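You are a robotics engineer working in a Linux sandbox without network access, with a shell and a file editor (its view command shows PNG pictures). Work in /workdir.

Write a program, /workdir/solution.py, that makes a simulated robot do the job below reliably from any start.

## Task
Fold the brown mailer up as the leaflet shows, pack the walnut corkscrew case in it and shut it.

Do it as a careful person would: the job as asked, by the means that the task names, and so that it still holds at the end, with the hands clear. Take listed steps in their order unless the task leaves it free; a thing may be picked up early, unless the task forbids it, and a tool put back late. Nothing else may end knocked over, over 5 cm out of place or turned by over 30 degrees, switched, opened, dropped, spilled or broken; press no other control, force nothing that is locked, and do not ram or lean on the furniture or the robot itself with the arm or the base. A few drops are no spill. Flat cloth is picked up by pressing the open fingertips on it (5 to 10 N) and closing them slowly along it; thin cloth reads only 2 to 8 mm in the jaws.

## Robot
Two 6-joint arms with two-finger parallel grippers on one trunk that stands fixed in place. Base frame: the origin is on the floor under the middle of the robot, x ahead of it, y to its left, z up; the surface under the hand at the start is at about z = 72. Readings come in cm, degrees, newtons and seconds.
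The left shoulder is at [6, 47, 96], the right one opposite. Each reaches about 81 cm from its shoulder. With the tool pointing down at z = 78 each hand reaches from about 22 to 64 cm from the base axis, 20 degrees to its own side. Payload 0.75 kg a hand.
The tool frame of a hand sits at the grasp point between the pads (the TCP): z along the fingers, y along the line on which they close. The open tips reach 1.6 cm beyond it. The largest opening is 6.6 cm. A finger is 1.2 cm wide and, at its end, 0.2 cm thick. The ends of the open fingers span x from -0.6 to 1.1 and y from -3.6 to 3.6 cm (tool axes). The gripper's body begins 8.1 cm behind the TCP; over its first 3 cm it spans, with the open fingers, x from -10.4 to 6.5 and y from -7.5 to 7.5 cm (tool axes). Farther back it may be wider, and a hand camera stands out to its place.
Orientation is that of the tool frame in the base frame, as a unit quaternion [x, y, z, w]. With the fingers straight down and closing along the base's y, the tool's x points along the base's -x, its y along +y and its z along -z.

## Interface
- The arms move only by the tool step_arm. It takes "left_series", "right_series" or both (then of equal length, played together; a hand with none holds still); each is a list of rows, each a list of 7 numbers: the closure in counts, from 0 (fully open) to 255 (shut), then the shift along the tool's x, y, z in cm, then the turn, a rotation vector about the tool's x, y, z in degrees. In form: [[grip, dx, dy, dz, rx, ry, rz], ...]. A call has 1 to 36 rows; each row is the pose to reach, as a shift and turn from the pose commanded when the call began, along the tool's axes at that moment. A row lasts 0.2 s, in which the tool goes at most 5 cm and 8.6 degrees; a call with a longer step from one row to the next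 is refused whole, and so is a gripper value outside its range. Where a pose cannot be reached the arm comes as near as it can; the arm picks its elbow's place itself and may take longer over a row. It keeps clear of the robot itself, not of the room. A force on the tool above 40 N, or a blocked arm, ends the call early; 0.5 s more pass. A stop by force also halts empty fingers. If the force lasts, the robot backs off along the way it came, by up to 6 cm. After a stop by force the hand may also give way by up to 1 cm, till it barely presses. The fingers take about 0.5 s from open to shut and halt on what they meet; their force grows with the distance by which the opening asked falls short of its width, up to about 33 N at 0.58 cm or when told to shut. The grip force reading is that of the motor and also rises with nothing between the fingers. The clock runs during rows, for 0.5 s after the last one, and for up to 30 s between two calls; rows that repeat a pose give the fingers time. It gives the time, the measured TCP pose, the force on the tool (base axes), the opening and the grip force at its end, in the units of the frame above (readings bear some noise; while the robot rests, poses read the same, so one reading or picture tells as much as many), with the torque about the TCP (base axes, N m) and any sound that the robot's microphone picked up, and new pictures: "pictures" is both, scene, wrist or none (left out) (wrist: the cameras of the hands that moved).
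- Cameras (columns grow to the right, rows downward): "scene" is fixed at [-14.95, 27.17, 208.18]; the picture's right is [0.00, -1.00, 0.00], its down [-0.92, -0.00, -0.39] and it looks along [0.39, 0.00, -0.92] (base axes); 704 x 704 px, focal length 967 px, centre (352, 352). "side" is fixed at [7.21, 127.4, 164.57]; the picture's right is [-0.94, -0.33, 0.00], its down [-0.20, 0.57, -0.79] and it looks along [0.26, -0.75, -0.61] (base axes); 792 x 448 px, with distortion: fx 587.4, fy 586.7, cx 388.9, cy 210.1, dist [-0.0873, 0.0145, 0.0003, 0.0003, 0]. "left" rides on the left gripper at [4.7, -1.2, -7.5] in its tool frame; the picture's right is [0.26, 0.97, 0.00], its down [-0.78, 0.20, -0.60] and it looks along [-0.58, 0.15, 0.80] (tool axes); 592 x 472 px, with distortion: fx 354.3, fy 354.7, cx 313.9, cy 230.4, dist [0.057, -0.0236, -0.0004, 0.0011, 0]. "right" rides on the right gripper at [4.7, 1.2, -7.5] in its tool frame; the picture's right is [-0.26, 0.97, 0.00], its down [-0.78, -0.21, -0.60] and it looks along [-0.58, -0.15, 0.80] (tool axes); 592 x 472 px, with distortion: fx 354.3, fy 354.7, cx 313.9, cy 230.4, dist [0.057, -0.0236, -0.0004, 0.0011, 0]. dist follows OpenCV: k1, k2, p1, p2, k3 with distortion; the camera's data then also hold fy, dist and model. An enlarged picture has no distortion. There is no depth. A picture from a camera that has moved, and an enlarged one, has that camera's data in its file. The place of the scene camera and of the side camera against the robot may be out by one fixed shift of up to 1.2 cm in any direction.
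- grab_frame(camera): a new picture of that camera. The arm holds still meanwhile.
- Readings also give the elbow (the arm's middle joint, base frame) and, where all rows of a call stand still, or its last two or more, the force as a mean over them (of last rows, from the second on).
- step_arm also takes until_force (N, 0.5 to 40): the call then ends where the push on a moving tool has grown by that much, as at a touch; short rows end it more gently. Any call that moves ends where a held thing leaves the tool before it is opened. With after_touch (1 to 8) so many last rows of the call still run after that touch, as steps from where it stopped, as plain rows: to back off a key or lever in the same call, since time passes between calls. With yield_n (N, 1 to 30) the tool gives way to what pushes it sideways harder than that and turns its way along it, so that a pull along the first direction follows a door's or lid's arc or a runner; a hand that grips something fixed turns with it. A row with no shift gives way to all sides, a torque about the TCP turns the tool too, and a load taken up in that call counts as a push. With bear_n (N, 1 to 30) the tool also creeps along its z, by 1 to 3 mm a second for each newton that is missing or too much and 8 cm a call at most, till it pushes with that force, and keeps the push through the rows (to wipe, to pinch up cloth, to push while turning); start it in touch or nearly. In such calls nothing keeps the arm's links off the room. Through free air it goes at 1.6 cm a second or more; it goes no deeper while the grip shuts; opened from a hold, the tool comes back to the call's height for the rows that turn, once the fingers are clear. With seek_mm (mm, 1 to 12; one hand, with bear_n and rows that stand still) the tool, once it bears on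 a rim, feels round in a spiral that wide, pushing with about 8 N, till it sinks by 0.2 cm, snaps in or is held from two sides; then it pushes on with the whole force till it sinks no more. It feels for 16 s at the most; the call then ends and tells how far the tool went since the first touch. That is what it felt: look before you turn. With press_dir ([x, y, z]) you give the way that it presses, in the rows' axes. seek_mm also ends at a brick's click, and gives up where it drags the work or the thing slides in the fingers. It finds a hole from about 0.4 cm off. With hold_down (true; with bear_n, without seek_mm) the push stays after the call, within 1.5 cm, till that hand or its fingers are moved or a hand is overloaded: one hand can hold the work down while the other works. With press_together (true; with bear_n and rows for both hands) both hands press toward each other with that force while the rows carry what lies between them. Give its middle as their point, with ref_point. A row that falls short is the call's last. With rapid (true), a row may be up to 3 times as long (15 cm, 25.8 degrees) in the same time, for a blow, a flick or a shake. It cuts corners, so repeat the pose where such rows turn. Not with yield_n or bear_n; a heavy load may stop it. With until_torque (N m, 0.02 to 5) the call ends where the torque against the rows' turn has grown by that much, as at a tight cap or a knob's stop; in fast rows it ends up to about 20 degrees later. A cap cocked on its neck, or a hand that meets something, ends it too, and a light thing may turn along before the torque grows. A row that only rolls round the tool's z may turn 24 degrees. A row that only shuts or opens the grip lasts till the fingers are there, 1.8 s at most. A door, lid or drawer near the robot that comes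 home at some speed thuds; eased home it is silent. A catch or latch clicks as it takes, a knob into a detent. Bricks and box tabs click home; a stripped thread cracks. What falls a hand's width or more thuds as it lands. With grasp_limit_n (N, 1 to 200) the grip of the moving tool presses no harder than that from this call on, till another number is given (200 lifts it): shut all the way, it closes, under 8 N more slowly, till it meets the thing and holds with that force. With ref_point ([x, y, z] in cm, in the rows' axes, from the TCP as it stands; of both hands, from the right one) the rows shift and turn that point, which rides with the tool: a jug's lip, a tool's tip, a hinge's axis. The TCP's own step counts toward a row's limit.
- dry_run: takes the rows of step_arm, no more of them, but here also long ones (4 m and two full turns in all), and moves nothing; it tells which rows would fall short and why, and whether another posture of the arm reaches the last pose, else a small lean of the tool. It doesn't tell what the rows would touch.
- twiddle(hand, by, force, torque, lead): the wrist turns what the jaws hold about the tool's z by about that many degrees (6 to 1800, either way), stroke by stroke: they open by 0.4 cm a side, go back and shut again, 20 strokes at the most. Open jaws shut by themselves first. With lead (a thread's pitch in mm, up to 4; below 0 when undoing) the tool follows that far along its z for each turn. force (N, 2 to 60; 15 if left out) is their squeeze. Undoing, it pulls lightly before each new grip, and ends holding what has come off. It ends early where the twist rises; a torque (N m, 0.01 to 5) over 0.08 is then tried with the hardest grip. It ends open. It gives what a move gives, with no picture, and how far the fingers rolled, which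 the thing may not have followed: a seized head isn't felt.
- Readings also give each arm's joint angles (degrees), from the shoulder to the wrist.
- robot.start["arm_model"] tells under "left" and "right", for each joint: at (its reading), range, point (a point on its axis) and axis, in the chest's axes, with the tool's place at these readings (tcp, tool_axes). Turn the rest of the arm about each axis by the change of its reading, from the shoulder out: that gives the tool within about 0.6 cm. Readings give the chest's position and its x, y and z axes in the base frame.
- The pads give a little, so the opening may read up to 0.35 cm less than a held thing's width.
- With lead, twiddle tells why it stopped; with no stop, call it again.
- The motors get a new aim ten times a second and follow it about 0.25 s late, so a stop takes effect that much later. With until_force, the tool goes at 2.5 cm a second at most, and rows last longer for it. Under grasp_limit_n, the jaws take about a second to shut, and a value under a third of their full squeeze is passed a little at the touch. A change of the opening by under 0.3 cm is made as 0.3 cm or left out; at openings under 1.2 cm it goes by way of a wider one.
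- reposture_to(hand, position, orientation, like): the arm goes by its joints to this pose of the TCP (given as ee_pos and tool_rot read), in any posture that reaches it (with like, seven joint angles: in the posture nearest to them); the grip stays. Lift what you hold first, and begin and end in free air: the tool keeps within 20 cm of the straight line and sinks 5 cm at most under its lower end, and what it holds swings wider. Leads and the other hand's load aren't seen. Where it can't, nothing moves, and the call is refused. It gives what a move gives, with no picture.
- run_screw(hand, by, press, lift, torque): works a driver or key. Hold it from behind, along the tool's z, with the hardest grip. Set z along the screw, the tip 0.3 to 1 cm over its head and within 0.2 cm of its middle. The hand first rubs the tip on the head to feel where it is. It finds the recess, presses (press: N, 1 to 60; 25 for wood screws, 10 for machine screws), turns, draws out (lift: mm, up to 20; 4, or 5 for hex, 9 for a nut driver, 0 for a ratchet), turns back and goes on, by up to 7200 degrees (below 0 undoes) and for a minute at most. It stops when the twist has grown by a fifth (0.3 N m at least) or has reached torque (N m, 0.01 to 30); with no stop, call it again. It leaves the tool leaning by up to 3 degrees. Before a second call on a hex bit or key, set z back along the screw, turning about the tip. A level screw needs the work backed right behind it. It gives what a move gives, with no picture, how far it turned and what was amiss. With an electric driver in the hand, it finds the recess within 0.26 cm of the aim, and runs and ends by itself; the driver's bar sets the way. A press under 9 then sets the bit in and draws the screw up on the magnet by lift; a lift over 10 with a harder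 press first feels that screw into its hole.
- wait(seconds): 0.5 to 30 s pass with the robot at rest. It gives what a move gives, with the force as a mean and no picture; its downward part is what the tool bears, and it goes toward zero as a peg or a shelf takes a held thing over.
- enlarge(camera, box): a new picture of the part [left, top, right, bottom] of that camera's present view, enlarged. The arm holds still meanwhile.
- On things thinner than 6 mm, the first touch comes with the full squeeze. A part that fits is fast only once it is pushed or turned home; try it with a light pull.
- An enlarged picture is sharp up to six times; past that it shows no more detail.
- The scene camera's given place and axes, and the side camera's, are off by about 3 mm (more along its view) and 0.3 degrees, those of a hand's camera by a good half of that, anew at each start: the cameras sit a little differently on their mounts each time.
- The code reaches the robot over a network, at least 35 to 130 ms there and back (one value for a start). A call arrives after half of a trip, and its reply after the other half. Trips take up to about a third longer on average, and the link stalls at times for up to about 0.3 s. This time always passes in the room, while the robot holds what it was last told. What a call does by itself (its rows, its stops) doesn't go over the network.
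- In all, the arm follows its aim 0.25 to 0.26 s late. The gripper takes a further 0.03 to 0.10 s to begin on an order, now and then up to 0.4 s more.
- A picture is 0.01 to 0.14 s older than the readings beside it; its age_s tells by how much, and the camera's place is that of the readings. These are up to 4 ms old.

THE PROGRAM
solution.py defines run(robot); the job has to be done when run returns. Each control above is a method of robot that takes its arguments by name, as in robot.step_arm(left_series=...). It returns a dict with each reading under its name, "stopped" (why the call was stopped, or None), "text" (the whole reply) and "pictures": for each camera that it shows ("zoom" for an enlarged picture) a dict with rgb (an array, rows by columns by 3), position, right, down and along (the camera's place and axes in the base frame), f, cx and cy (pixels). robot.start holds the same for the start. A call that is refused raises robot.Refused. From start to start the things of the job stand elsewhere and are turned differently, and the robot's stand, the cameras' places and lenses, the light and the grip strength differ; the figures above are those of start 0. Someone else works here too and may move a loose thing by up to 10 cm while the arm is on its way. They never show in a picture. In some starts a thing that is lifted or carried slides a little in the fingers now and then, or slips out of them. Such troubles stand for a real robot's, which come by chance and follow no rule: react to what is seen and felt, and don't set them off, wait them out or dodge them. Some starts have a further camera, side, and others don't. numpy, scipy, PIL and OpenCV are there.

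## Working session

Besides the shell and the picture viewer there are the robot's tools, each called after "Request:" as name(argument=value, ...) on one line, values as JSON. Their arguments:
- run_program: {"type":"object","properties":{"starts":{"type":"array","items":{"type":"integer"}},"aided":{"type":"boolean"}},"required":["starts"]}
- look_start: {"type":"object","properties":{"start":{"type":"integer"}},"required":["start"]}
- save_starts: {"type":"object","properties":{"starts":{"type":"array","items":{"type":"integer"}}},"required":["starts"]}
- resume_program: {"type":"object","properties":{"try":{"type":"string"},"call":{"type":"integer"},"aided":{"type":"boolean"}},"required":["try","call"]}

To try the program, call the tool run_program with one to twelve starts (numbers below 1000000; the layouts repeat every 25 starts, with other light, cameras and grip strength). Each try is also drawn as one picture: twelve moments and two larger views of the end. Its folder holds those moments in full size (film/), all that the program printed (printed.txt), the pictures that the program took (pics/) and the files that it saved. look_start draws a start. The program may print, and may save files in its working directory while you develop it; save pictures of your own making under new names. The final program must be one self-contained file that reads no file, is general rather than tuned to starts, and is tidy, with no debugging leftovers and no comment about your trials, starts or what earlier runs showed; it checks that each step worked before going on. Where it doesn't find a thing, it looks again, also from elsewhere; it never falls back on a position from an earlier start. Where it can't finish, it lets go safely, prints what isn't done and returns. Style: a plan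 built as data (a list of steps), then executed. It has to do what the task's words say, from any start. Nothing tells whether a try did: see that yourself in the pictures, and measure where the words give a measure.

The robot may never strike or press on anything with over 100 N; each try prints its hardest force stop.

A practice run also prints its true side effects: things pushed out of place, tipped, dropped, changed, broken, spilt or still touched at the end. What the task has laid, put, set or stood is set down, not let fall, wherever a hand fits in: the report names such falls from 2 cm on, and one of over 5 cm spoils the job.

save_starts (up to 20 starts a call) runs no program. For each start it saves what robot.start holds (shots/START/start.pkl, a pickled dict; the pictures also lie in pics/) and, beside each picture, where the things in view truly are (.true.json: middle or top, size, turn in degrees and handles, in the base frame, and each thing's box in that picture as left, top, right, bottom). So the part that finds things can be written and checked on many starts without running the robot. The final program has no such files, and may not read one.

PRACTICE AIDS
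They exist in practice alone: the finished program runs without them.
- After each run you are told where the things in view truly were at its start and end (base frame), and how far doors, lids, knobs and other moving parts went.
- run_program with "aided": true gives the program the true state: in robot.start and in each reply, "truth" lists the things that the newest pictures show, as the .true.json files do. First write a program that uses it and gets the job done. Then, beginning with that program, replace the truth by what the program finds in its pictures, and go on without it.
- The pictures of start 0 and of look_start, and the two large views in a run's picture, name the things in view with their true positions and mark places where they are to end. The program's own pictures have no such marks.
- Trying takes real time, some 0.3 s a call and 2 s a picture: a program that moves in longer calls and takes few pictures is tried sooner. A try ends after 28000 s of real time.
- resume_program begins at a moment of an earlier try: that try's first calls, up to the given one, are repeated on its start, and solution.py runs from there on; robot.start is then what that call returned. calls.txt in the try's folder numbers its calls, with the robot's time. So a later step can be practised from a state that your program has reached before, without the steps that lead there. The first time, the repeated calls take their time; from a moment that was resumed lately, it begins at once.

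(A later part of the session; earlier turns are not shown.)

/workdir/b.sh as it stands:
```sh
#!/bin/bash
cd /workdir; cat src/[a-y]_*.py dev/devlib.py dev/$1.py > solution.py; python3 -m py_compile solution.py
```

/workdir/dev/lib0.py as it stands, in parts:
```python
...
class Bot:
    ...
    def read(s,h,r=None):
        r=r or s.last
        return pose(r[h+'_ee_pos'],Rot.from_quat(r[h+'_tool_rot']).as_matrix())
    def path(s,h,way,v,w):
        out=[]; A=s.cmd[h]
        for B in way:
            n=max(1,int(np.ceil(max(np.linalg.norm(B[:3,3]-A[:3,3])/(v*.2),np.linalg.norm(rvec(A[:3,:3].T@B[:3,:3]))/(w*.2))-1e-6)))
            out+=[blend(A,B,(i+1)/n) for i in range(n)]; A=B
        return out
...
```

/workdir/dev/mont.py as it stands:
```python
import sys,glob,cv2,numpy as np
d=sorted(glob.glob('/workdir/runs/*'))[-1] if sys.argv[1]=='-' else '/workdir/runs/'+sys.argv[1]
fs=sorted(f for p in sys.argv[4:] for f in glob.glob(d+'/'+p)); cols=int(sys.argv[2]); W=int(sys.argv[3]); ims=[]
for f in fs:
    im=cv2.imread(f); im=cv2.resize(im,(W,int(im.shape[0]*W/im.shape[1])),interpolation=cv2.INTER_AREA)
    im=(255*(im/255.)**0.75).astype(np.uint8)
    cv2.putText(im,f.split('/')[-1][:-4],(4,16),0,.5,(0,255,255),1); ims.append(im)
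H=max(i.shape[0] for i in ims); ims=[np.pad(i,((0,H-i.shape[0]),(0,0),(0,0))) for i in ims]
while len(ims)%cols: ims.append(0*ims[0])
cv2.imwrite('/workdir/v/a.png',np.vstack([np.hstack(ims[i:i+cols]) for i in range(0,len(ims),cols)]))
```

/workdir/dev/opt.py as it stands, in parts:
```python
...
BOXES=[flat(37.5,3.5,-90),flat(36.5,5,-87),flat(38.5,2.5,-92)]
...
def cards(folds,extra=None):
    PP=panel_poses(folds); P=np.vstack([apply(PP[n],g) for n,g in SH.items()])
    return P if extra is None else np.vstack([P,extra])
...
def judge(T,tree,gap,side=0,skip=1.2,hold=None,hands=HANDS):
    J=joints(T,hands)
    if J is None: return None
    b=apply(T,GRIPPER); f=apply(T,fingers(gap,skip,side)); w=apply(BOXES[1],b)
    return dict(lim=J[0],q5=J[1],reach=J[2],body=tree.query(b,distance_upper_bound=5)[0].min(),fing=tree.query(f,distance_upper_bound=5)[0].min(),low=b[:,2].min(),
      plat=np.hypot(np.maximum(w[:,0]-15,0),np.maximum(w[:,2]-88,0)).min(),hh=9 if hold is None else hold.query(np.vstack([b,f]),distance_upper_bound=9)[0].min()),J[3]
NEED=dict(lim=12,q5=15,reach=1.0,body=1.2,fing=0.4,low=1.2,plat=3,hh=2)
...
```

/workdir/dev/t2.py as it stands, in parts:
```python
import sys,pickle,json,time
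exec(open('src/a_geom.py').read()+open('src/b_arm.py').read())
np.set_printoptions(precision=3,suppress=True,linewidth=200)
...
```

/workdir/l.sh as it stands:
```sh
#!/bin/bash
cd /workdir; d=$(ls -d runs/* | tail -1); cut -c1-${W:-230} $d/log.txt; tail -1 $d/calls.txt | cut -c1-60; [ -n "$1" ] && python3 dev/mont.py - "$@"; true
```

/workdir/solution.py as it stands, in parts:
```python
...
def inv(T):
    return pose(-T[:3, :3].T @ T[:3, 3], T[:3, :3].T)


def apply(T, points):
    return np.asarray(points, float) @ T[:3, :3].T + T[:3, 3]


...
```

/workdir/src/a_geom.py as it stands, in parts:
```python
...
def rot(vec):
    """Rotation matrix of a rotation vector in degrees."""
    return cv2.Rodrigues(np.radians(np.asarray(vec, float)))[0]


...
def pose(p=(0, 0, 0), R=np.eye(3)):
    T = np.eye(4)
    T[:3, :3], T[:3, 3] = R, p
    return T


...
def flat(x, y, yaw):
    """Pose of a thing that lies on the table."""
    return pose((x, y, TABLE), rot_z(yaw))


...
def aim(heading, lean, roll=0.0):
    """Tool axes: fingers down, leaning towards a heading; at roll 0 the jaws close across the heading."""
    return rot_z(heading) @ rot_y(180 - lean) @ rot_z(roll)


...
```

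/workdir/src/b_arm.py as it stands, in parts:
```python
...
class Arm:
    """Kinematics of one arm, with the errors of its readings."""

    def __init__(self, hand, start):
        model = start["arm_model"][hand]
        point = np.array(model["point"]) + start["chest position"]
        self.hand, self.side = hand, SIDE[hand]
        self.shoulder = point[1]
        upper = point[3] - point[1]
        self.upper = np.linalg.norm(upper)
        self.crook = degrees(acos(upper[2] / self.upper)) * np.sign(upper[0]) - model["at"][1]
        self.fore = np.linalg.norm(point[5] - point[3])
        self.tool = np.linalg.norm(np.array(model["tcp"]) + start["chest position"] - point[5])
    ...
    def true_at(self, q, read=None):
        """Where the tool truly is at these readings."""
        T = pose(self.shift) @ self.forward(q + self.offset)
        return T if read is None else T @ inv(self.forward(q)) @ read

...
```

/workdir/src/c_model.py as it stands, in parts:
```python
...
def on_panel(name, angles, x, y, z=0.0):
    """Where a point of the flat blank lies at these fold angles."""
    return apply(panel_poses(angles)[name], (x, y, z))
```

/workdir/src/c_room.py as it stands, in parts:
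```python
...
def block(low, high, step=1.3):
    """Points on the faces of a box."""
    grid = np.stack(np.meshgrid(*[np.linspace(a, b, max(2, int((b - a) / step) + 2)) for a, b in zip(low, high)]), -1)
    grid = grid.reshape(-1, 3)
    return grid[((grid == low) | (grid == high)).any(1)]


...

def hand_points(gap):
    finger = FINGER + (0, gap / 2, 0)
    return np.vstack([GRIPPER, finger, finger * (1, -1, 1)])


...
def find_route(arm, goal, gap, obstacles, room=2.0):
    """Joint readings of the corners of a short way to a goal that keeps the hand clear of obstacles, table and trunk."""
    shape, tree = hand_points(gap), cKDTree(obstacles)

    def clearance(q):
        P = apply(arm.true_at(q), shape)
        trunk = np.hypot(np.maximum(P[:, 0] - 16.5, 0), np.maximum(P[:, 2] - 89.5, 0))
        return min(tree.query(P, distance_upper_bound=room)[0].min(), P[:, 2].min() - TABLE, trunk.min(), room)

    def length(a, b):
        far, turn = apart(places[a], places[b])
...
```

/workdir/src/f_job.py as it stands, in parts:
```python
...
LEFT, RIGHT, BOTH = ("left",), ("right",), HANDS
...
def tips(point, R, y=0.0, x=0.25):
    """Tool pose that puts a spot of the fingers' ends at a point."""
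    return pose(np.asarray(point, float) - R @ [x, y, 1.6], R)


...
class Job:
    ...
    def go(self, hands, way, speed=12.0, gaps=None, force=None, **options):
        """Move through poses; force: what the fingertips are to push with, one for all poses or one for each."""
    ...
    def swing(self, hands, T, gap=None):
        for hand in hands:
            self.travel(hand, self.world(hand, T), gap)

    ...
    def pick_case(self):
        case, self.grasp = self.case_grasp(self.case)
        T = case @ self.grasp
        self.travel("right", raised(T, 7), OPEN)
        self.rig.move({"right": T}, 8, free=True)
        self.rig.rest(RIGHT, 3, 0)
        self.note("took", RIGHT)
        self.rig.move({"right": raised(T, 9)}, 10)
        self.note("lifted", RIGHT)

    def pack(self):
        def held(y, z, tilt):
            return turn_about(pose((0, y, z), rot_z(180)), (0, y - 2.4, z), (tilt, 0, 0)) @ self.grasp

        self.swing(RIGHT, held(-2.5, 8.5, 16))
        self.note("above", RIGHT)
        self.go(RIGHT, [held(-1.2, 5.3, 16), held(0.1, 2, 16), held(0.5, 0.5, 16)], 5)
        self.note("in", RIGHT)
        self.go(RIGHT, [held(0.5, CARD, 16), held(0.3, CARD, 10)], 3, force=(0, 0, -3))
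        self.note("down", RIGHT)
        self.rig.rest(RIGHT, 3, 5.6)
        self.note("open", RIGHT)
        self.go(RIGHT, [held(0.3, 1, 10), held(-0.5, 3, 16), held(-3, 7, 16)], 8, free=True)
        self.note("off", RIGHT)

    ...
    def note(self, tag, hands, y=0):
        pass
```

Request:
resume_program(try="052_start2", call=206, aided=true)

```text
start 2: the program crashed; ended at 489 s after 27 calls; force stops 0; side effects: mailer flap is still touched; mailer right dust is still touched; picture: runs/053_start2/film.png
truly, at the start (base frame, cm): brown mailer middle [29.2, 1.5, 72.1], turned -78.0 degrees; walnut corkscrew case middle [58.2, -10.7, 73.4], turned 57.0 degrees; brown mailer inside top [29.6, 1.6, 72.3], turned -78.0 degrees; brown mailer right inner wall middle [32.7, -14.8, 72.1], turned to 0.0 degrees (shut 90.0, open 0.0); brown mailer right wall top middle [32.1, -12.2, 72.1], turned to 0.0 degrees (shut 90.0, open 0.0); brown mailer left lid wing middle [42.0, 13.9, 72.1], turned to 0.0 degrees (shut 90.0, open 0.0); brown mailer left back ear middle [34.2, 13.5, 72.1], turned to 0.0 degrees (shut 90.0, open 0.0); brown mailer right outer wall middle [31.6, -9.5, 72.1], turned to -0.0 degrees (shut 90.0, open 0.0); brown mailer right back ear middle [38.7, -7.4, 72.1], turned to 0.0 degrees (shut 90.0, open 0.0); brown mailer lid middle [43.8, 4.6, 72.1], turned to -0.0 degrees (shut 90.0, open 0.0); brown mailer back wall middle [36.6, 3.1, 72.1], turned to -0.0 degrees (shut 90.0, open 0.0); brown mailer tuck flap middle [50.7, 6.1, 72.1], turned to 0.0 degrees (shut 90.0, open 0.0); brown mailer left outer wall middle [26.9, 12.5, 72.1], turned to -0.0 degrees (shut 90.0, open 0.0); brown mailer right front ear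 middle [24.2, -10.5, 72.1], turned to -0.0 degrees (shut 90.0, open 0.0); brown mailer right lid wing middle [45.9, -4.5, 72.1], turned to 0.0 degrees (shut 90.0, open 0.0); brown mailer left wall top middle [26.3, 15.2, 72.1], turned to -0.0 degrees (shut 90.0, open 0.0)
truly, at the end (base frame, cm): brown mailer middle [28.8, 10.2, 72.1], turned -123.0 degrees; walnut corkscrew case middle [38.2, 0.5, 73.4], turned 90.0 degrees; brown mailer inside top [29.1, 9.9, 72.3], turned -123.0 degrees; brown mailer right lid wing middle [24.5, 1.7, 80.0], turned to 4.3 degrees (shut 90.0, open 0.0); brown mailer tuck flap middle [25.4, 12.4, 84.6], turned to -11.2 degrees (shut 90.0, open 0.0); brown mailer right wall top middle [24.1, 3.0, 76.9], turned to 95.0 degrees (shut 90.0, open 0.0); brown mailer right outer wall middle [23.9, 2.8, 74.6], turned to 89.4 degrees (shut 90.0, open 0.0); brown mailer left lid wing middle [35.0, 17.3, 80.3], turned to -8.2 degrees (shut 90.0, open 0.0); brown mailer right inner wall middle [24.3, 3.4, 74.6], turned to 84.2 degrees (shut 90.0, open 0.0); brown mailer lid middle [29.8, 9.5, 80.0], turned to 52.4 degrees (shut 90.0, open 0.0); brown mailer right front ear middle [21.7, 4.7, 74.4], turned to 89.4 degrees (shut 90.0, open 0.0); brown mailer left wall top middle [33.5, 17.3, 77.0], turned to 90.5 degrees (shut 90.0, open 0.0); brown mailer left front ear middle [31.1, 18.9, 74.4], turned to 89.4 degrees (shut 90.0, open 0.0); brown mailer front wall middle [24.5, 13.0, 74.5], turned to 90.3 degrees (shut 90.0, open 0.0); brown mailer left inner wall middle [33.3, 17.0, 74.6], turned to 88.6 degrees (shut 90.0, open 0.0); brown mailer left outer wall middle [33.7, 17.5, 74.6], turned to 89.4 degrees (shut 90.0, open 0.0)
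truly, parts that move: brown mailer right inner wall turns from 90 (shut) to 0 (open) degrees: 0 at the start, 0 to 111 on the way, 84.2 at the end; brown mailer right wall top turns from 90 (shut) to 0 (open) degrees: 0 at the start, 0 to 98.4 on the way, 95 at the end; brown mailer left lid wing turns from 90 (shut) to 0 (open) degrees: 0 at the start, -8.2 to 0.1 on the way, -8.2 at the end; brown mailer left back ear turns from 90 (shut) to 0 (open) degrees: 0 at the start, 0 to 91.7 on the way, 89.4 at the end; brown mailer right outer wall turns from 90 (shut) to 0 (open) degrees: -0 at the start, -0 to 90.6 on the way, 89.4 at the end; brown mailer right back ear turns from 90 (shut) to 0 (open) degrees: 0 at the start, 0 to 92.9 on the way, 89.4 at the end; brown mailer lid turns from 90 (shut) to 0 (open) degrees: -0 at the start, -0 to 52.7 on the way, 52.4 at the end; brown mailer back wall turns from 90 (shut) to 0 (open) degrees: -0 at the start, -0 to 90 on the way, 90 at the end
Traceback (most recent call last):
  File "solution.py", line 1219, in run
    j.slow=4; j.fold_wing(hand); j.slow=0; j.snap('wing',(0,3,10),half=14,cams=('scene','side'))
              ~~~~~~~~~~~^^^^^^
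  File "solution.py", line 1106, in fold_wing
    self.stroke(hand, [station(w) for w in np.linspace(0, 155, 14)], 5)
    ~~~~~~~~~~~^^^^^^^^^^^^^^^^^^^^^^^^^^^^^^^^^^^^^^^^^^^^^^^^^^^^^^^^
  File "solution.py", line 789, in stroke
    self.stroke(hand, way[k:k + self.slow], speed)
    ~~~~~~~~~~~^^^^^^^^^^^^^^^^^^^^^^^^^^^^^^^^^^^
  File "solution.py", line 799, in stroke
    self.rig.move(ways, speed, gaps)
    ~~~~~~~~~~~~~^^^^^^^^^^^^^^^^^^^
  File "solution.py", line 267, in move
    return self.play({h: p[1:] for h, p in paths.items()}, {**gaps, **openings}, **options)
           ~~~~~~~~~^^^^^^^^^^^^^^^^^^^^^^^^^^^^^^^^^^^^^^^^^^^^^^^^^^^^^^^^^^^^^^^^^^^^^^^
  File "solution.py", line 1201, in f
    try: ok=play(paths,*a,**k)
            ~~~~^^^^^^^^^^^^^^
  File "solution.py", line 247, in play
    raise Failed(self.reply["stopped"] or "a pose was out of reach")
<run_path>.Failed: a pose was out of reach
```

```bash
cd /workdir && ./l.sh 3 500 '0*'
```

```text
454s took R miss(3.3 21.7 -7.2) g4.7 F8 B=89 lid=8 @38.0,1.0 -89 t0 case[58.4, -10.6, 73.5] 56 t1  
456s lifted R miss(3.7 21.3 1.0) g4.7 F9 B=89 lid=8 @38.0,1.0 -89 t0 case[58.0, -11.0, 81.7] 56 t1  
459s above R miss(-8.3 -1.6 1.6) g4.7 F14 B=90 F=90 lid=10 @27.9,8.1 -117 t0 case[34.9, 0.5, 82.2] 91 t16  
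461s in R miss(0.0 0.8 0.3) g4.7 F2 B=89 lw=-8 lid=43 rw=-4 @29.0,10.0 -122 t1 case[38.9, 0.8, 74.7] 90 t17  
463s down R miss(0.4 0.2 -0.2) g4.7 F13 B=89 lw=-8 lid=43 rw=-4 @28.8,10.0 -122 t0 case[38.3, 0.4, 73.8] 91 t10  
464s open R miss(0.4 0.1 -0.4) g5.5 F13 B=89 lw=-8 lid=43 rw=-4 @28.8,10.0 -122 t0 case[38.0, 0.4, 73.4] 91 t0  
466s off B=89 F=90 lw=-8 lid=43 rw=-4 @28.8,10.0 -122 t0 case[38.2, 0.5, 73.4] 90 t0  
saved s10 t 470.1
480s gripped L miss(-0.2 -0.8 -0.9) g0.2 F7 B=90 F=90 lw=-8 lid=52 rw=-4 tuck=-10 @28.7,10.1 -123 t0  
STOP a pose was out of reach {'left': array([-2.,  1.,  2.]), 'right': array([  1., -12.,   3.])} F=90 lfe=89 li=89 lw=-8 lo=89 lt=90 lid=52 rfe=89 ri=84 rw=4 ro=89 rt=95 tuck=-11 @28.8,10.2 -123 t0 case[38.2, 0.5, 73.4] 90 t0
233 489.3 s step_arm
```

```bash
cd /workdir && tail -4 runs/053_start2/calls.txt | cut -c1-400; ls runs/053_start2 runs/053_start2/film | head -40
```

```text
230 479.5 s step_arm
231 486.2 s step_arm
232 487.6 s step_arm
233 489.3 s step_arm
runs/053_start2:
01packed_scene.png
calls.txt
film
film.png
log.txt
pics
printed.txt
s10.pkl
solution.py
spy.pkl

runs/053_start2/film:
00_355s.png
01_376s.png
02_376s.png
03_396s.png
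04_418s.png
05_418s.png
06_433s.png
07_433s.png
08_448s.png
09_469s.png
10_469s.png
11_489s.png
```

View /workdir/runs/053_start2/film.png

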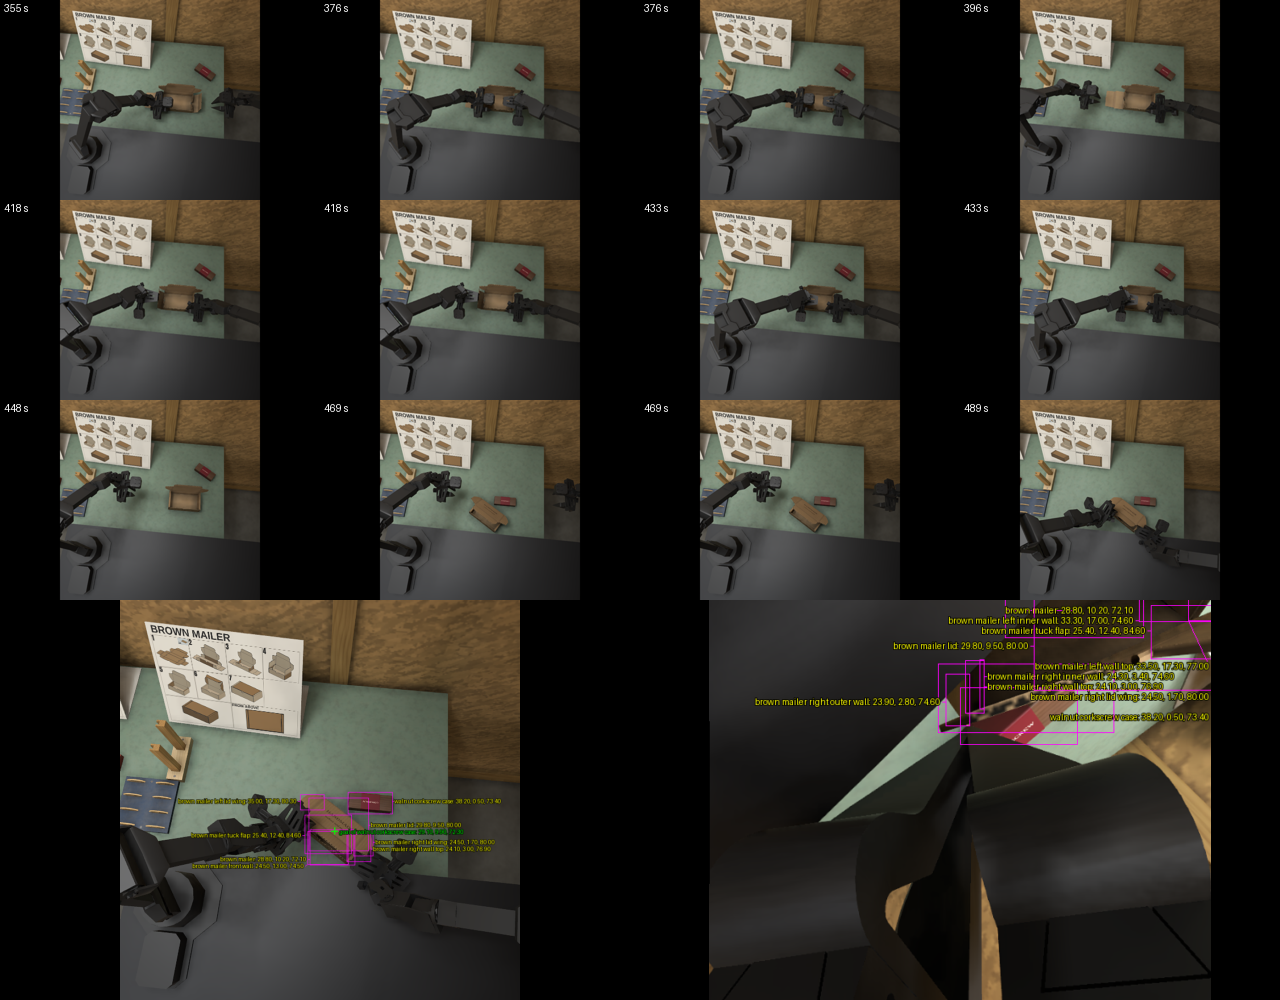

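```bash
cd /workdir && python3 - <<'E'
p='src/c_room.py'; s=open(p).read()
s=s.replace("shape, tree = hand_points(gap), cKDTree(obstacles)","shape, tree = np.vstack([hand_points(gap), arm.load]), cKDTree(obstacles)")
s=s.replace('''def hand_points(gap):''','''CASE_POINTS = block((-6.25, -2.4, 0), (6.25, 2.4, 2.8), 1.0)


def hand_points(gap):''')
open(p,'w').write(s)
p='src/b_arm.py'; s=open(p).read()
s=s.replace('''    """Kinematics of one arm, with the errors of its readings."""
''','''    """Kinematics of one arm, with the errors of its readings."""

    load = np.zeros((0, 3))     # points of what the hand carries, in the tool's frame
''')
open(p,'w').write(s)
p='src/f_job.py'; s=open(p).read()
s=s.replace('''        self.note("took", RIGHT)
''','''        self.rig.arms["right"].load = apply(inv(self.grasp), CASE_POINTS)
        self.note("took", RIGHT)
''')
s=s.replace('''        self.note("open", RIGHT)
''','''        self.rig.arms["right"].load = Arm.load
        self.note("open", RIGHT)
''')
open(p,'w').write(s)
E
./b.sh e26 && cat > /tmp/t.py <<'E'
import sys; sys.path.insert(0,'/workdir')
import solution as S, numpy as np
f=S.find_route
def g(arm,goal,gap,obs,room=2.0):
    r=f(arm,goal,gap,obs,room)
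    P=[arm.goal]+r; tree=S.cKDTree(obs); shape=np.vstack([S.hand_points(gap),arm.load])
    c=min(tree.query(S.apply(arm.true_at(a+s*(b-a)),shape))[0].min() for a,b in zip(P,P[1:]) for s in np.linspace(0,1,30))
    print('route',arm.hand,len(r),round(c,1),[arm.true_at(q)[:3,3].round(0).tolist() for q in P]); return r
S.find_route=g
exec(open('/workdir/dev/fake.py').read())
E
python3 /tmp/t.py | grep route | cut -c1-200
```

```text
route left 2 1.0 [[36.0, 12.0, 82.0], [31.0, 18.0, 87.0], [37.0, 28.0, 88.0]]
route right 1 1.7 [[33.0, -4.0, 82.0], [29.0, -33.0, 104.0]]
route right 1 6.3 [[29.0, -33.0, 104.0], [58.0, -11.0, 81.0]]
route right 2 1.8 [[58.0, -11.0, 83.0], [35.0, -6.0, 102.0], [35.0, 0.0, 84.0]]
route right 2 2.1 [[35.0, 0.0, 82.0], [35.0, -6.0, 82.0], [37.0, -23.0, 88.0]]
route left 1 3.2 [[37.0, 28.0, 88.0], [42.0, 7.0, 95.0]]
route right 1 5.5 [[37.0, -23.0, 88.0], [46.0, -14.0, 91.0]]
route left 1 3.0 [[42.0, 5.0, 96.0], [37.0, 25.0, 94.0]]
route right 2 3.0 [[39.0, -12.0, 91.0], [41.0, -8.0, 98.0], [42.0, -6.0, 95.0]]
route left 1 6.0 [[37.0, 25.0, 94.0], [46.0, 15.0, 91.0]]
route right 1 3.0 [[42.0, -4.0, 96.0], [38.0, -24.0, 94.0]]
```

```bash
cd /workdir && python3 - <<'E'
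p='src/f_job.py'; s=open(p).read()
s=s.replace('''        self.swing(RIGHT, held(-2.5, 8.5, 16))
''','''        self.swing(RIGHT, pose((17, 0, 0)) @ held(-2.5, 8.5, 16))
        self.go(RIGHT, held(-2.5, 8, 16), 15, free=True)
''')
open(p,'w').write(s)
E
./b.sh e26 && python3 /tmp/t.py | sed -n 4,12p | cut -c1-200
```

```text
took    r[ 32 60 54 14 46 -32] low=5.0 plat=5.4 q5=23.7 card=1.7(tuck) fing=0.1(right front ear)
lifted  r[ 32 52 52 13 56 -29] card=5.2
route right 2 2.1 [[58.0, -11.0, 83.0], [40.0, -23.0, 89.0], [35.0, -17.0, 84.0]]
above   r[ 59 33 90 -2 30 -30] q5=16.2 card=1.6(tuck) fing=5.4
in      r[ 56 45 86  0 22 -35] q5=22.4 card=0.0(tuck) fing=2.0(front)
down    r[ 54 47 82 11 28 -45] low=5.8 q5=22.5 card=0.1(lid) fing=1.4(front)
open    r[ 54 47 82 11 28 -45] low=6.0 card=0.2(tuck) fing=0.1(front)
off     r[ 60 34 91 -3 28 -29] q5=24.5 card=0.1(lid) fing=0.1(front)
route right 2 2.1 [[35.0, 0.0, 82.0], [35.0, -6.0, 82.0], [37.0, -23.0, 88.0]]
```

Request:
resume_program(try="052_start2", call=206, aided=true)

```text
start 2: the program ran to its end; ended at 554 s after 58 calls; force stops 0; side effects: none; picture: runs/054_start2/film.png
truly, at the start (base frame, cm): brown mailer middle [29.2, 1.5, 72.1], turned -78.0 degrees; walnut corkscrew case middle [58.2, -10.7, 73.4], turned 57.0 degrees; brown mailer inside top [29.6, 1.6, 72.3], turned -78.0 degrees; brown mailer right inner wall middle [32.7, -14.8, 72.1], turned to 0.0 degrees (shut 90.0, open 0.0); brown mailer right wall top middle [32.1, -12.2, 72.1], turned to 0.0 degrees (shut 90.0, open 0.0); brown mailer left lid wing middle [42.0, 13.9, 72.1], turned to 0.0 degrees (shut 90.0, open 0.0); brown mailer left back ear middle [34.2, 13.5, 72.1], turned to 0.0 degrees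 (shut 90.0, open 0.0); brown mailer right outer wall middle [31.6, -9.5, 72.1], turned to -0.0 degrees (shut 90.0, open 0.0); brown mailer right back ear middle [38.7, -7.4, 72.1], turned to 0.0 degrees (shut 90.0, open 0.0); brown mailer lid middle [43.8, 4.6, 72.1], turned to -0.0 degrees (shut 90.0, open 0.0); brown mailer back wall middle [36.6, 3.1, 72.1], turned to -0.0 degrees (shut 90.0, open 0.0); brown mailer tuck flap middle [50.7, 6.1, 72.1], turned to 0.0 degrees (shut 90.0, open 0.0); brown mailer left outer wall middle [26.9, 12.5, 72.1], turned to -0.0 degrees (shut 90.0, open 0.0); brown mailer right front ear middle [24.2, -10.5, 72.1], turned to -0.0 degrees (shut 90.0, open 0.0); brown mailer right lid wing middle [45.9, -4.5, 72.1], turned to 0.0 degrees (shut 90.0, open 0.0); brown mailer left wall top middle [26.3, 15.2, 72.1], turned to -0.0 degrees (shut 90.0, open 0.0)
truly, at the end (base frame, cm): brown mailer middle [37.3, 1.0, 72.1], turned -89.0 degrees; walnut corkscrew case middle [37.8, 0.5, 73.7], turned 90.0 degrees; brown mailer inside top [37.7, 1.0, 72.3], turned -89.0 degrees; brown mailer left lid wing middle [40.9, 8.4, 82.1], turned to 102.2 degrees (shut 90.0, open 0.0); brown mailer tuck flap middle [42.8, 1.0, 89.0], turned to 0.4 degrees (shut 90.0, open 0.0); brown mailer left wall top middle [37.2, 9.5, 77.0], turned to 79.7 degrees (shut 90.0, open 0.0); brown mailer lid middle [42.6, 1.0, 81.9], turned to -1.1 degrees (shut 90.0, open 0.0); brown mailer left inner wall middle [37.2, 9.1, 74.7], turned to 99.3 degrees (shut 90.0, open 0.0); brown mailer left outer wall middle [37.2, 9.8, 74.6], turned to 89.5 degrees (shut 90.0, open 0.0); brown mailer left front ear middle [34.2, 9.5, 74.4], turned to 89.4 degrees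 (shut 90.0, open 0.0); brown mailer right lid wing middle [41.0, -6.3, 82.1], turned to 102.2 degrees (shut 90.0, open 0.0); brown mailer back wall middle [42.5, 1.0, 74.6], turned to 89.6 degrees (shut 90.0, open 0.0); brown mailer front wall middle [32.1, 0.9, 74.5], turned to 89.5 degrees (shut 90.0, open 0.0); brown mailer right wall top middle [37.4, -7.5, 77.0], turned to 79.7 degrees (shut 90.0, open 0.0); brown mailer right outer wall middle [37.4, -7.9, 74.6], turned to 89.5 degrees (shut 90.0, open 0.0); brown mailer right inner wall middle [37.4, -7.1, 74.7], turned to 99.3 degrees (shut 90.0, open 0.0)
truly, parts that move: brown mailer right inner wall turns from 90 (shut) to 0 (open) degrees: 0 at the start, 0 to 99.4 on the way, 99.3 at the end; brown mailer right wall top turns from 90 (shut) to 0 (open) degrees: 0 at the start, 0 to 79.7 on the way, 79.7 at the end; brown mailer left lid wing turns from 90 (shut) to 0 (open) degrees: 0 at the start, -0.6 to 172 on the way, 102.2 at the end; brown mailer left back ear turns from 90 (shut) to 0 (open) degrees: 0 at the start, 0 to 0 on the way, 0 at the end; brown mailer right outer wall turns from 90 (shut) to 0 (open) degrees: -0 at the start, -0 to 89.5 on the way, 89.5 at the end; brown mailer right back ear turns from 90 (shut) to 0 (open) degrees: 0 at the start, 0 to 89.4 on the way, 89.4 at the end; brown mailer lid turns from 90 (shut) to 0 (open) degrees: -0 at the start, -9.8 to 7.6 on the way, -1.1 at the end; brown mailer back wall turns from 90 (shut) to 0 (open) degrees: -0 at the start, -0 to 89.6 on the way, 89.6 at the end
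```

```bash
cd /workdir && ./l.sh 3 500 '0*'
```

```text
454s took R miss(2.7 21.9 -7.2) g4.7 F7 B=89 F=90 lid=8 @38.0,0.9 -90 t0 case[58.4, -10.6, 73.4] 56 t0  
456s lifted R miss(3.2 21.5 1.0) g4.7 F10 B=89 F=90 lid=8 @38.0,0.9 -90 t0 case[58.0, -10.9, 81.7] 56 t1  
461s above R miss(0.2 -0.2 -0.4) g4.7 F14 B=89 F=90 lid=8 @38.0,0.9 -90 t0 case[34.8, 0.4, 81.4] 89 t16  
463s in R miss(-0.0 0.5 0.6) g4.7 F15 B=89 F=90 @38.3,1.0 -89 t0 case[38.6, 0.6, 74.9] 89 t17  
464s down R miss(0.1 0.4 0.2) g4.7 F13 B=88 F=89 lid=-7 @38.2,1.0 -89 t0 case[38.5, 0.4, 74.1] 90 t11  
466s open R miss(0.2 0.5 0.2) g5.5 F12 B=88 F=88 lid=-10 @38.0,0.9 -89 t0 case[38.5, 0.4, 73.7] 90 t0  
468s off B=89 F=89 @38.1,0.8 -88 t0 case[38.7, 0.4, 73.7] 91 t0  
saved s10 t 472.1
482s gripped L miss(0.0 0.1 0.1) g0.2 F14 B=89 F=89 lid=-2 @38.1,0.8 -88 t0  
489s k0 R miss(-0.6 -0.7 0.1) g0.0 F20 H(0.0 0.2 0.0) F15 B=89 lid=-5 rw=38 tuck=4 @37.6,1.2 -92 t0  
491s k4 R miss(-0.8 -0.3 0.2) g0.0 F14 H(0.0 0.1 0.0) F18 B=89 F=89 lid=-5 rw=90 tuck=4 @37.6,1.2 -92 t0  
492s k8 R miss(-0.4 0.1 0.3) g0.0 F13 H(0.0 -0.2 0.0) F18 B=89 F=89 lid=-3 rw=144 @37.6,1.2 -92 t0  
493s k12 R miss(0.1 0.2 0.1) g0.0 F16 H(0.0 -0.3 0.0) F14 B=89 F=89 lid=-2 rw=172 @37.6,1.2 -92 t0  
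493s over R miss(0.1 0.2 0.1) g0.0 F16 H(0.0 -0.3 0.0) F14 B=89 F=89 lid=-2 rw=172 @37.6,1.2 -92 t0  
503s k0 R miss(0.2 -0.0 -0.1) g0.0 F13 H(0.0 -0.1 0.0) F18 B=89 F=89 lid=-4 rw=102 tuck=3 @37.6,1.1 -91 t0  
504s k4 R miss(0.1 -0.1 -0.2) g0.0 F7 H(0.0 -0.1 0.0) F17 B=89 lid=-4 rw=102 tuck=3 @37.6,1.1 -91 t0  
504s off H(0.0 -0.1 0.0) F17 B=89 lid=-4 rw=102 tuck=3 @37.6,1.1 -91 t0  
521s gripped R miss(-0.1 -0.1 0.0) g0.2 F18 B=89 F=89 rw=102 @37.6,1.1 -91 t0  
528s k0 L miss(0.6 -0.7 0.1) g0.0 F18 H(-0.0 0.1 -0.0) F13 B=90 F=90 lw=45 lid=-3 rw=102 tuck=3 @37.3,0.9 -89 t0  
530s k4 L miss(0.7 -0.3 0.3) g0.0 F13 H(-0.1 -0.0 0.0) F14 B=90 F=90 lw=90 lid=-3 rw=102 tuck=2 @37.3,0.9 -89 t0  
531s k8 L miss(0.3 0.3 0.3) g0.0 F14 H(-0.0 -0.3 0.0) F18 B=90 F=90 lw=145 rw=102 @37.3,0.9 -89 t0  
532s k12 L miss(0.2 0.3 0.3) g0.0 F15 H(-0.1 -0.5 0.0) F13 B=90 F=90 lw=172 rw=102 @37.3,0.9 -89 t0  
532s over L miss(0.2 0.3 0.3) g0.0 F15 H(-0.1 -0.5 0.0) F13 B=90 F=90 lw=172 rw=102 @37.3,0.9 -89 t0  
542s k0 L miss(-0.1 0.1 0.1) g0.0 F12 H(-0.1 -0.3 0.0) F14 B=90 F=90 lw=102 rw=102 @37.3,1.0 -89 t0  
543s k4 L miss(-0.1 -0.0 -0.1) g0.0 F6 H(-0.1 -0.3 0.0) F14 B=90 lw=102 rw=102 @37.3,1.0 -89 t0  
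543s off H(-0.1 -0.3 0.0) F14 B=90 lw=102 rw=102 @37.3,1.0 -89 t0  
saved s11 t 553.4
264 553.4 s wait
```

```bash
cd /workdir && grep " wait" runs/054_start2/calls.txt | tail -5
```

```text
206 433.1 s wait
227 472.1 s wait
238 500.7 s wait
256 539.7 s wait
264 553.4 s wait
```

View /workdir/v/a.png

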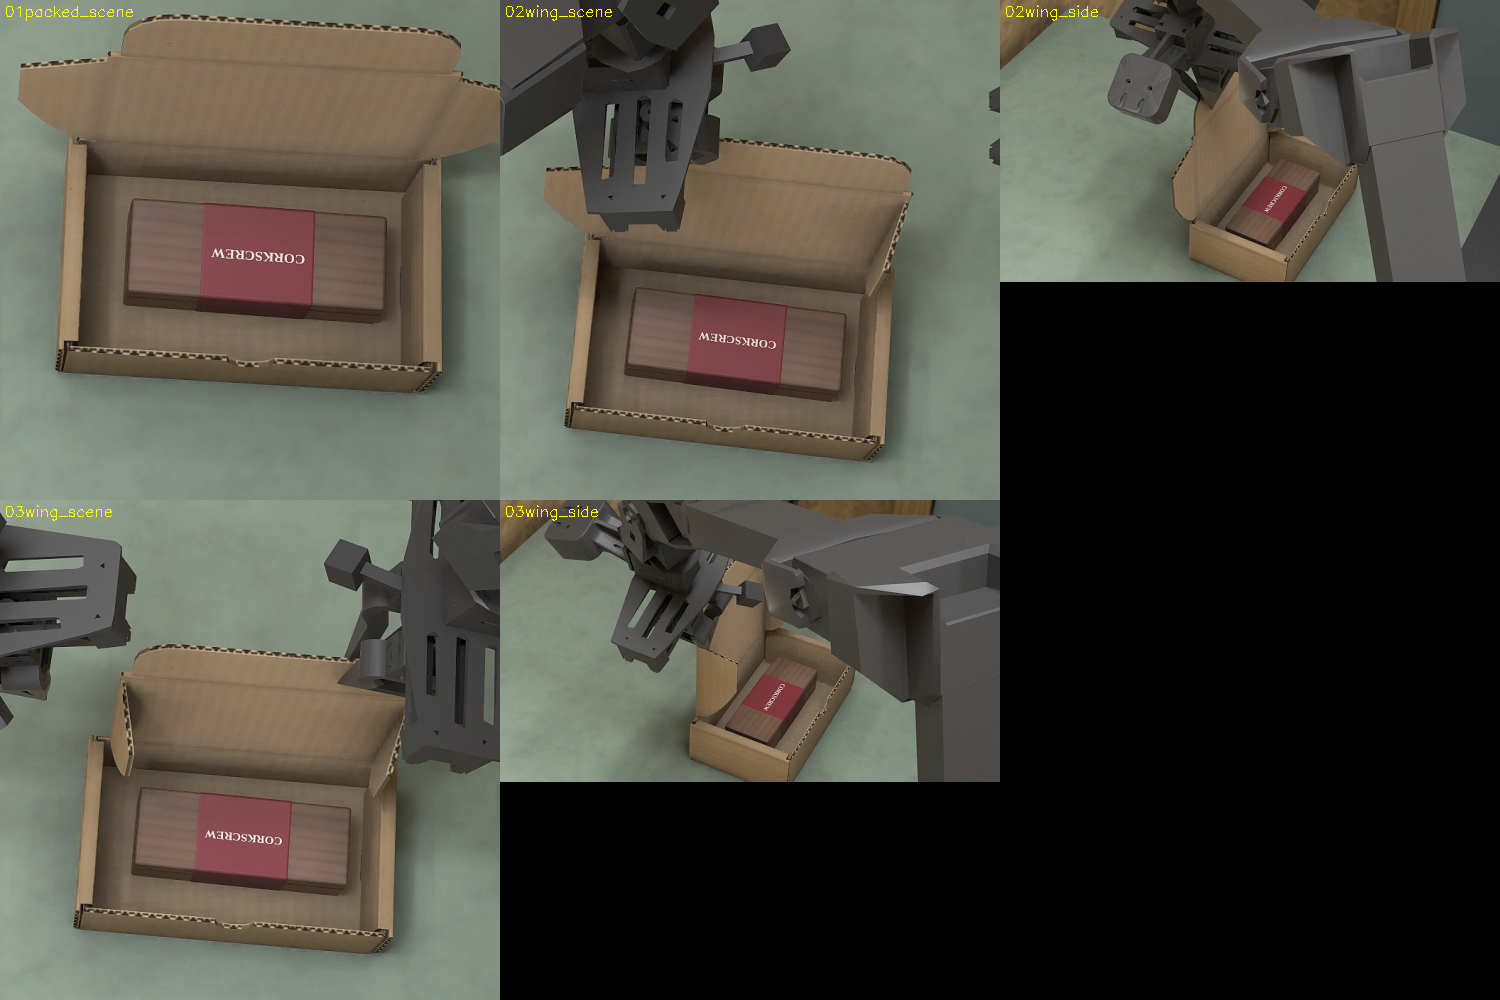

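```bash
cd /workdir && cat > /tmp/o6.py <<'E'
import sys; sys.path.insert(0,'/workdir/dev')
import opt
from opt import *
base={'front':90,'back':90,'left front ear':90,'right front ear':90,'left back ear':90,'right back ear':90,'right outer':90,'right top':90,'right inner':90,'left outer':90,'left top':90,'left inner':90,'left wing':92,'right wing':92}
def fmt(o): return 'none' if o is None else ' '.join([f'{k}={v:.1f}' for k,v in o[0].items() if v<1.6*NEED[k] and k!='fing']+[h[0]+str(np.round(v[3:]).astype(int).tolist()) for h,v in o[1].items()])
for bx in (38.5,41.5):
  opt.BOXES[:]=[flat(bx,0.5,-90),flat(bx-1,1,-88),flat(bx+1,0,-92)]
  print('box',bx)
  for lean,roll in ((8,0),(16,0),(28,0),(40,0),(16,180),(30,180),(45,180)):
    out=[]
    for T in (0,20,40,60,70,80,90):
        f={**base,'lid':4,'tuck':T}
        P=tips(on_panel('tuck',f,2.5,21.4,.15),rot((T+4,0,0))@aim(180,lean,roll))
        o=judge(P,cKDTree(cards(f)),0.3,0,1.2,None,('right',))
        out.append(f'{T}:'+fmt(o))
    print(lean,roll,' | '.join(out))
E
python3 /tmp/o6.py
```

```text
box 38.5
8 0 0:r[2, 75, -41] | 20:r[-19, 53, -26] | 40:r[-54, 43, 5] | 60:r[-88, 51, 37] | 70:plat=2.4 r[-99, 59, 47] | 80:plat=0.0 r[-108, 69, 54] | 90:body=1.8 plat=0.0 r[-114, 78, 58]
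16 0 0:r[9, 63, -45] | 20:r[-14, 41, -30] | 40:r[-59, 32, 10] | 60:r[-100, 44, 47] | 70:plat=2.4 r[-111, 54, 56] | 80:plat=0.0 r[-118, 65, 61] | 90:body=1.7 plat=0.0 r[-124, 76, 64]
28 0 0:r[22, 50, -58] | 20:r[2, 25, -47] | 40:q5=14.4 r[-81, 15, 29] | 60:r[-126, 37, 68] | 70:plat=2.5 r[-133, 49, 72] | 80:plat=1.0 r[-137, 62, 73] | 90:body=1.7 plat=1.2 r[-141, 73, 72]
40 0 0:r[43, 41, -78] | 20:q5=16.0 r[48, 17, -94] | 40:none | 60:lim=14.9 r[-158, 36, 94] | 70:lim=15.5 plat=3.8 r[-158, 49, 89] | 80:lim=14.9 plat=3.4 r[-158, 61, 85] | 90:lim=13.4 body=1.7 plat=3.6 r[-160, 72, 80]
16 180 0:r[9, 63, 134] | 20:r[-14, 40, 149] | 40:lim=5.4 r[-60, 31, -169] | 60:r[-101, 44, -132] | 70:plat=2.4 r[-112, 54, -123] | 80:plat=0.0 r[-119, 65, -118] | 90:body=1.7 plat=0.0 r[-125, 76, -116]
30 180 0:r[26, 47, 118] | 20:q5=22.4 r[8, 22, 127] | 40:q5=11.6 r[-92, 13, -140] | 60:r[-132, 36, -106] | 70:plat=2.7 r[-138, 49, -104] | 80:plat=1.6 r[-142, 61, -104] | 90:body=1.7 plat=1.8 r[-145, 73, -106]
45 180 0:r[55, 39, 90] | 20:q5=17.4 r[75, 18, 58] | 40:lim=9.4 q5=16.1 r[162, 16, -39] | 60:none | 70:lim=4.0 r[-169, 50, -84] | 80:lim=4.9 r[-168, 61, -91] | 90:lim=4.3 body=1.8 r[-169, 72, -97]
box 41.5
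8 0 0:reach=1.0 r[2, 80, -43] | 20:r[-17, 55, -30] | 40:r[-52, 42, 0] | 60:r[-88, 49, 35] | 70:plat=3.6 r[-101, 57, 46] | 80:plat=2.3 r[-110, 66, 53] | 90:body=1.8 plat=2.5 r[-117, 76, 57]
16 0 0:r[9, 68, -47] | 20:r[-12, 43, -35] | 40:r[-56, 31, 4] | 60:r[-101, 41, 45] | 70:plat=3.8 r[-113, 51, 55] | 80:plat=2.6 r[-121, 62, 61] | 90:body=1.7 plat=2.8 r[-127, 73, 63]
28 0 0:r[22, 54, -59] | 20:r[6, 28, -52] | 40:q5=12.2 r[-73, 13, 19] | 60:r[-129, 34, 68] | 70:plat=4.7 r[-136, 46, 72] | 80:plat=4.0 r[-141, 59, 73] | 90:body=1.7 plat=4.2 r[-145, 70, 72]
40 0 0:r[42, 44, -77] | 20:q5=19.4 r[46, 20, -93] | 40:none | 60:lim=9.8 r[-163, 33, 96] | 70:lim=11.1 r[-162, 46, 90] | 80:lim=10.9 r[-162, 58, 86] | 90:lim=9.6 body=1.7 r[-164, 69, 81]
16 180 0:r[9, 67, 132] | 20:r[-11, 42, 145] | 40:none | 60:r[-102, 41, -134] | 70:plat=3.9 r[-114, 51, -124] | 80:plat=2.8 r[-122, 62, -118] | 90:body=1.7 plat=3.0 r[-128, 73, -116]
30 180 0:r[25, 51, 118] | 20:r[11, 25, 122] | 40:q5=9.0 r[-83, 10, -151] | 60:r[-135, 33, -106] | 70:r[-141, 46, -104] | 80:plat=4.6 r[-145, 59, -104] | 90:body=1.7 plat=4.8 r[-148, 70, -106]
45 180 0:r[52, 42, 92] | 20:q5=20.4 r[68, 21, 64] | 40:q5=14.6 r[149, 15, -28] | 60:none | 70:none | 80:none | 90:none
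```

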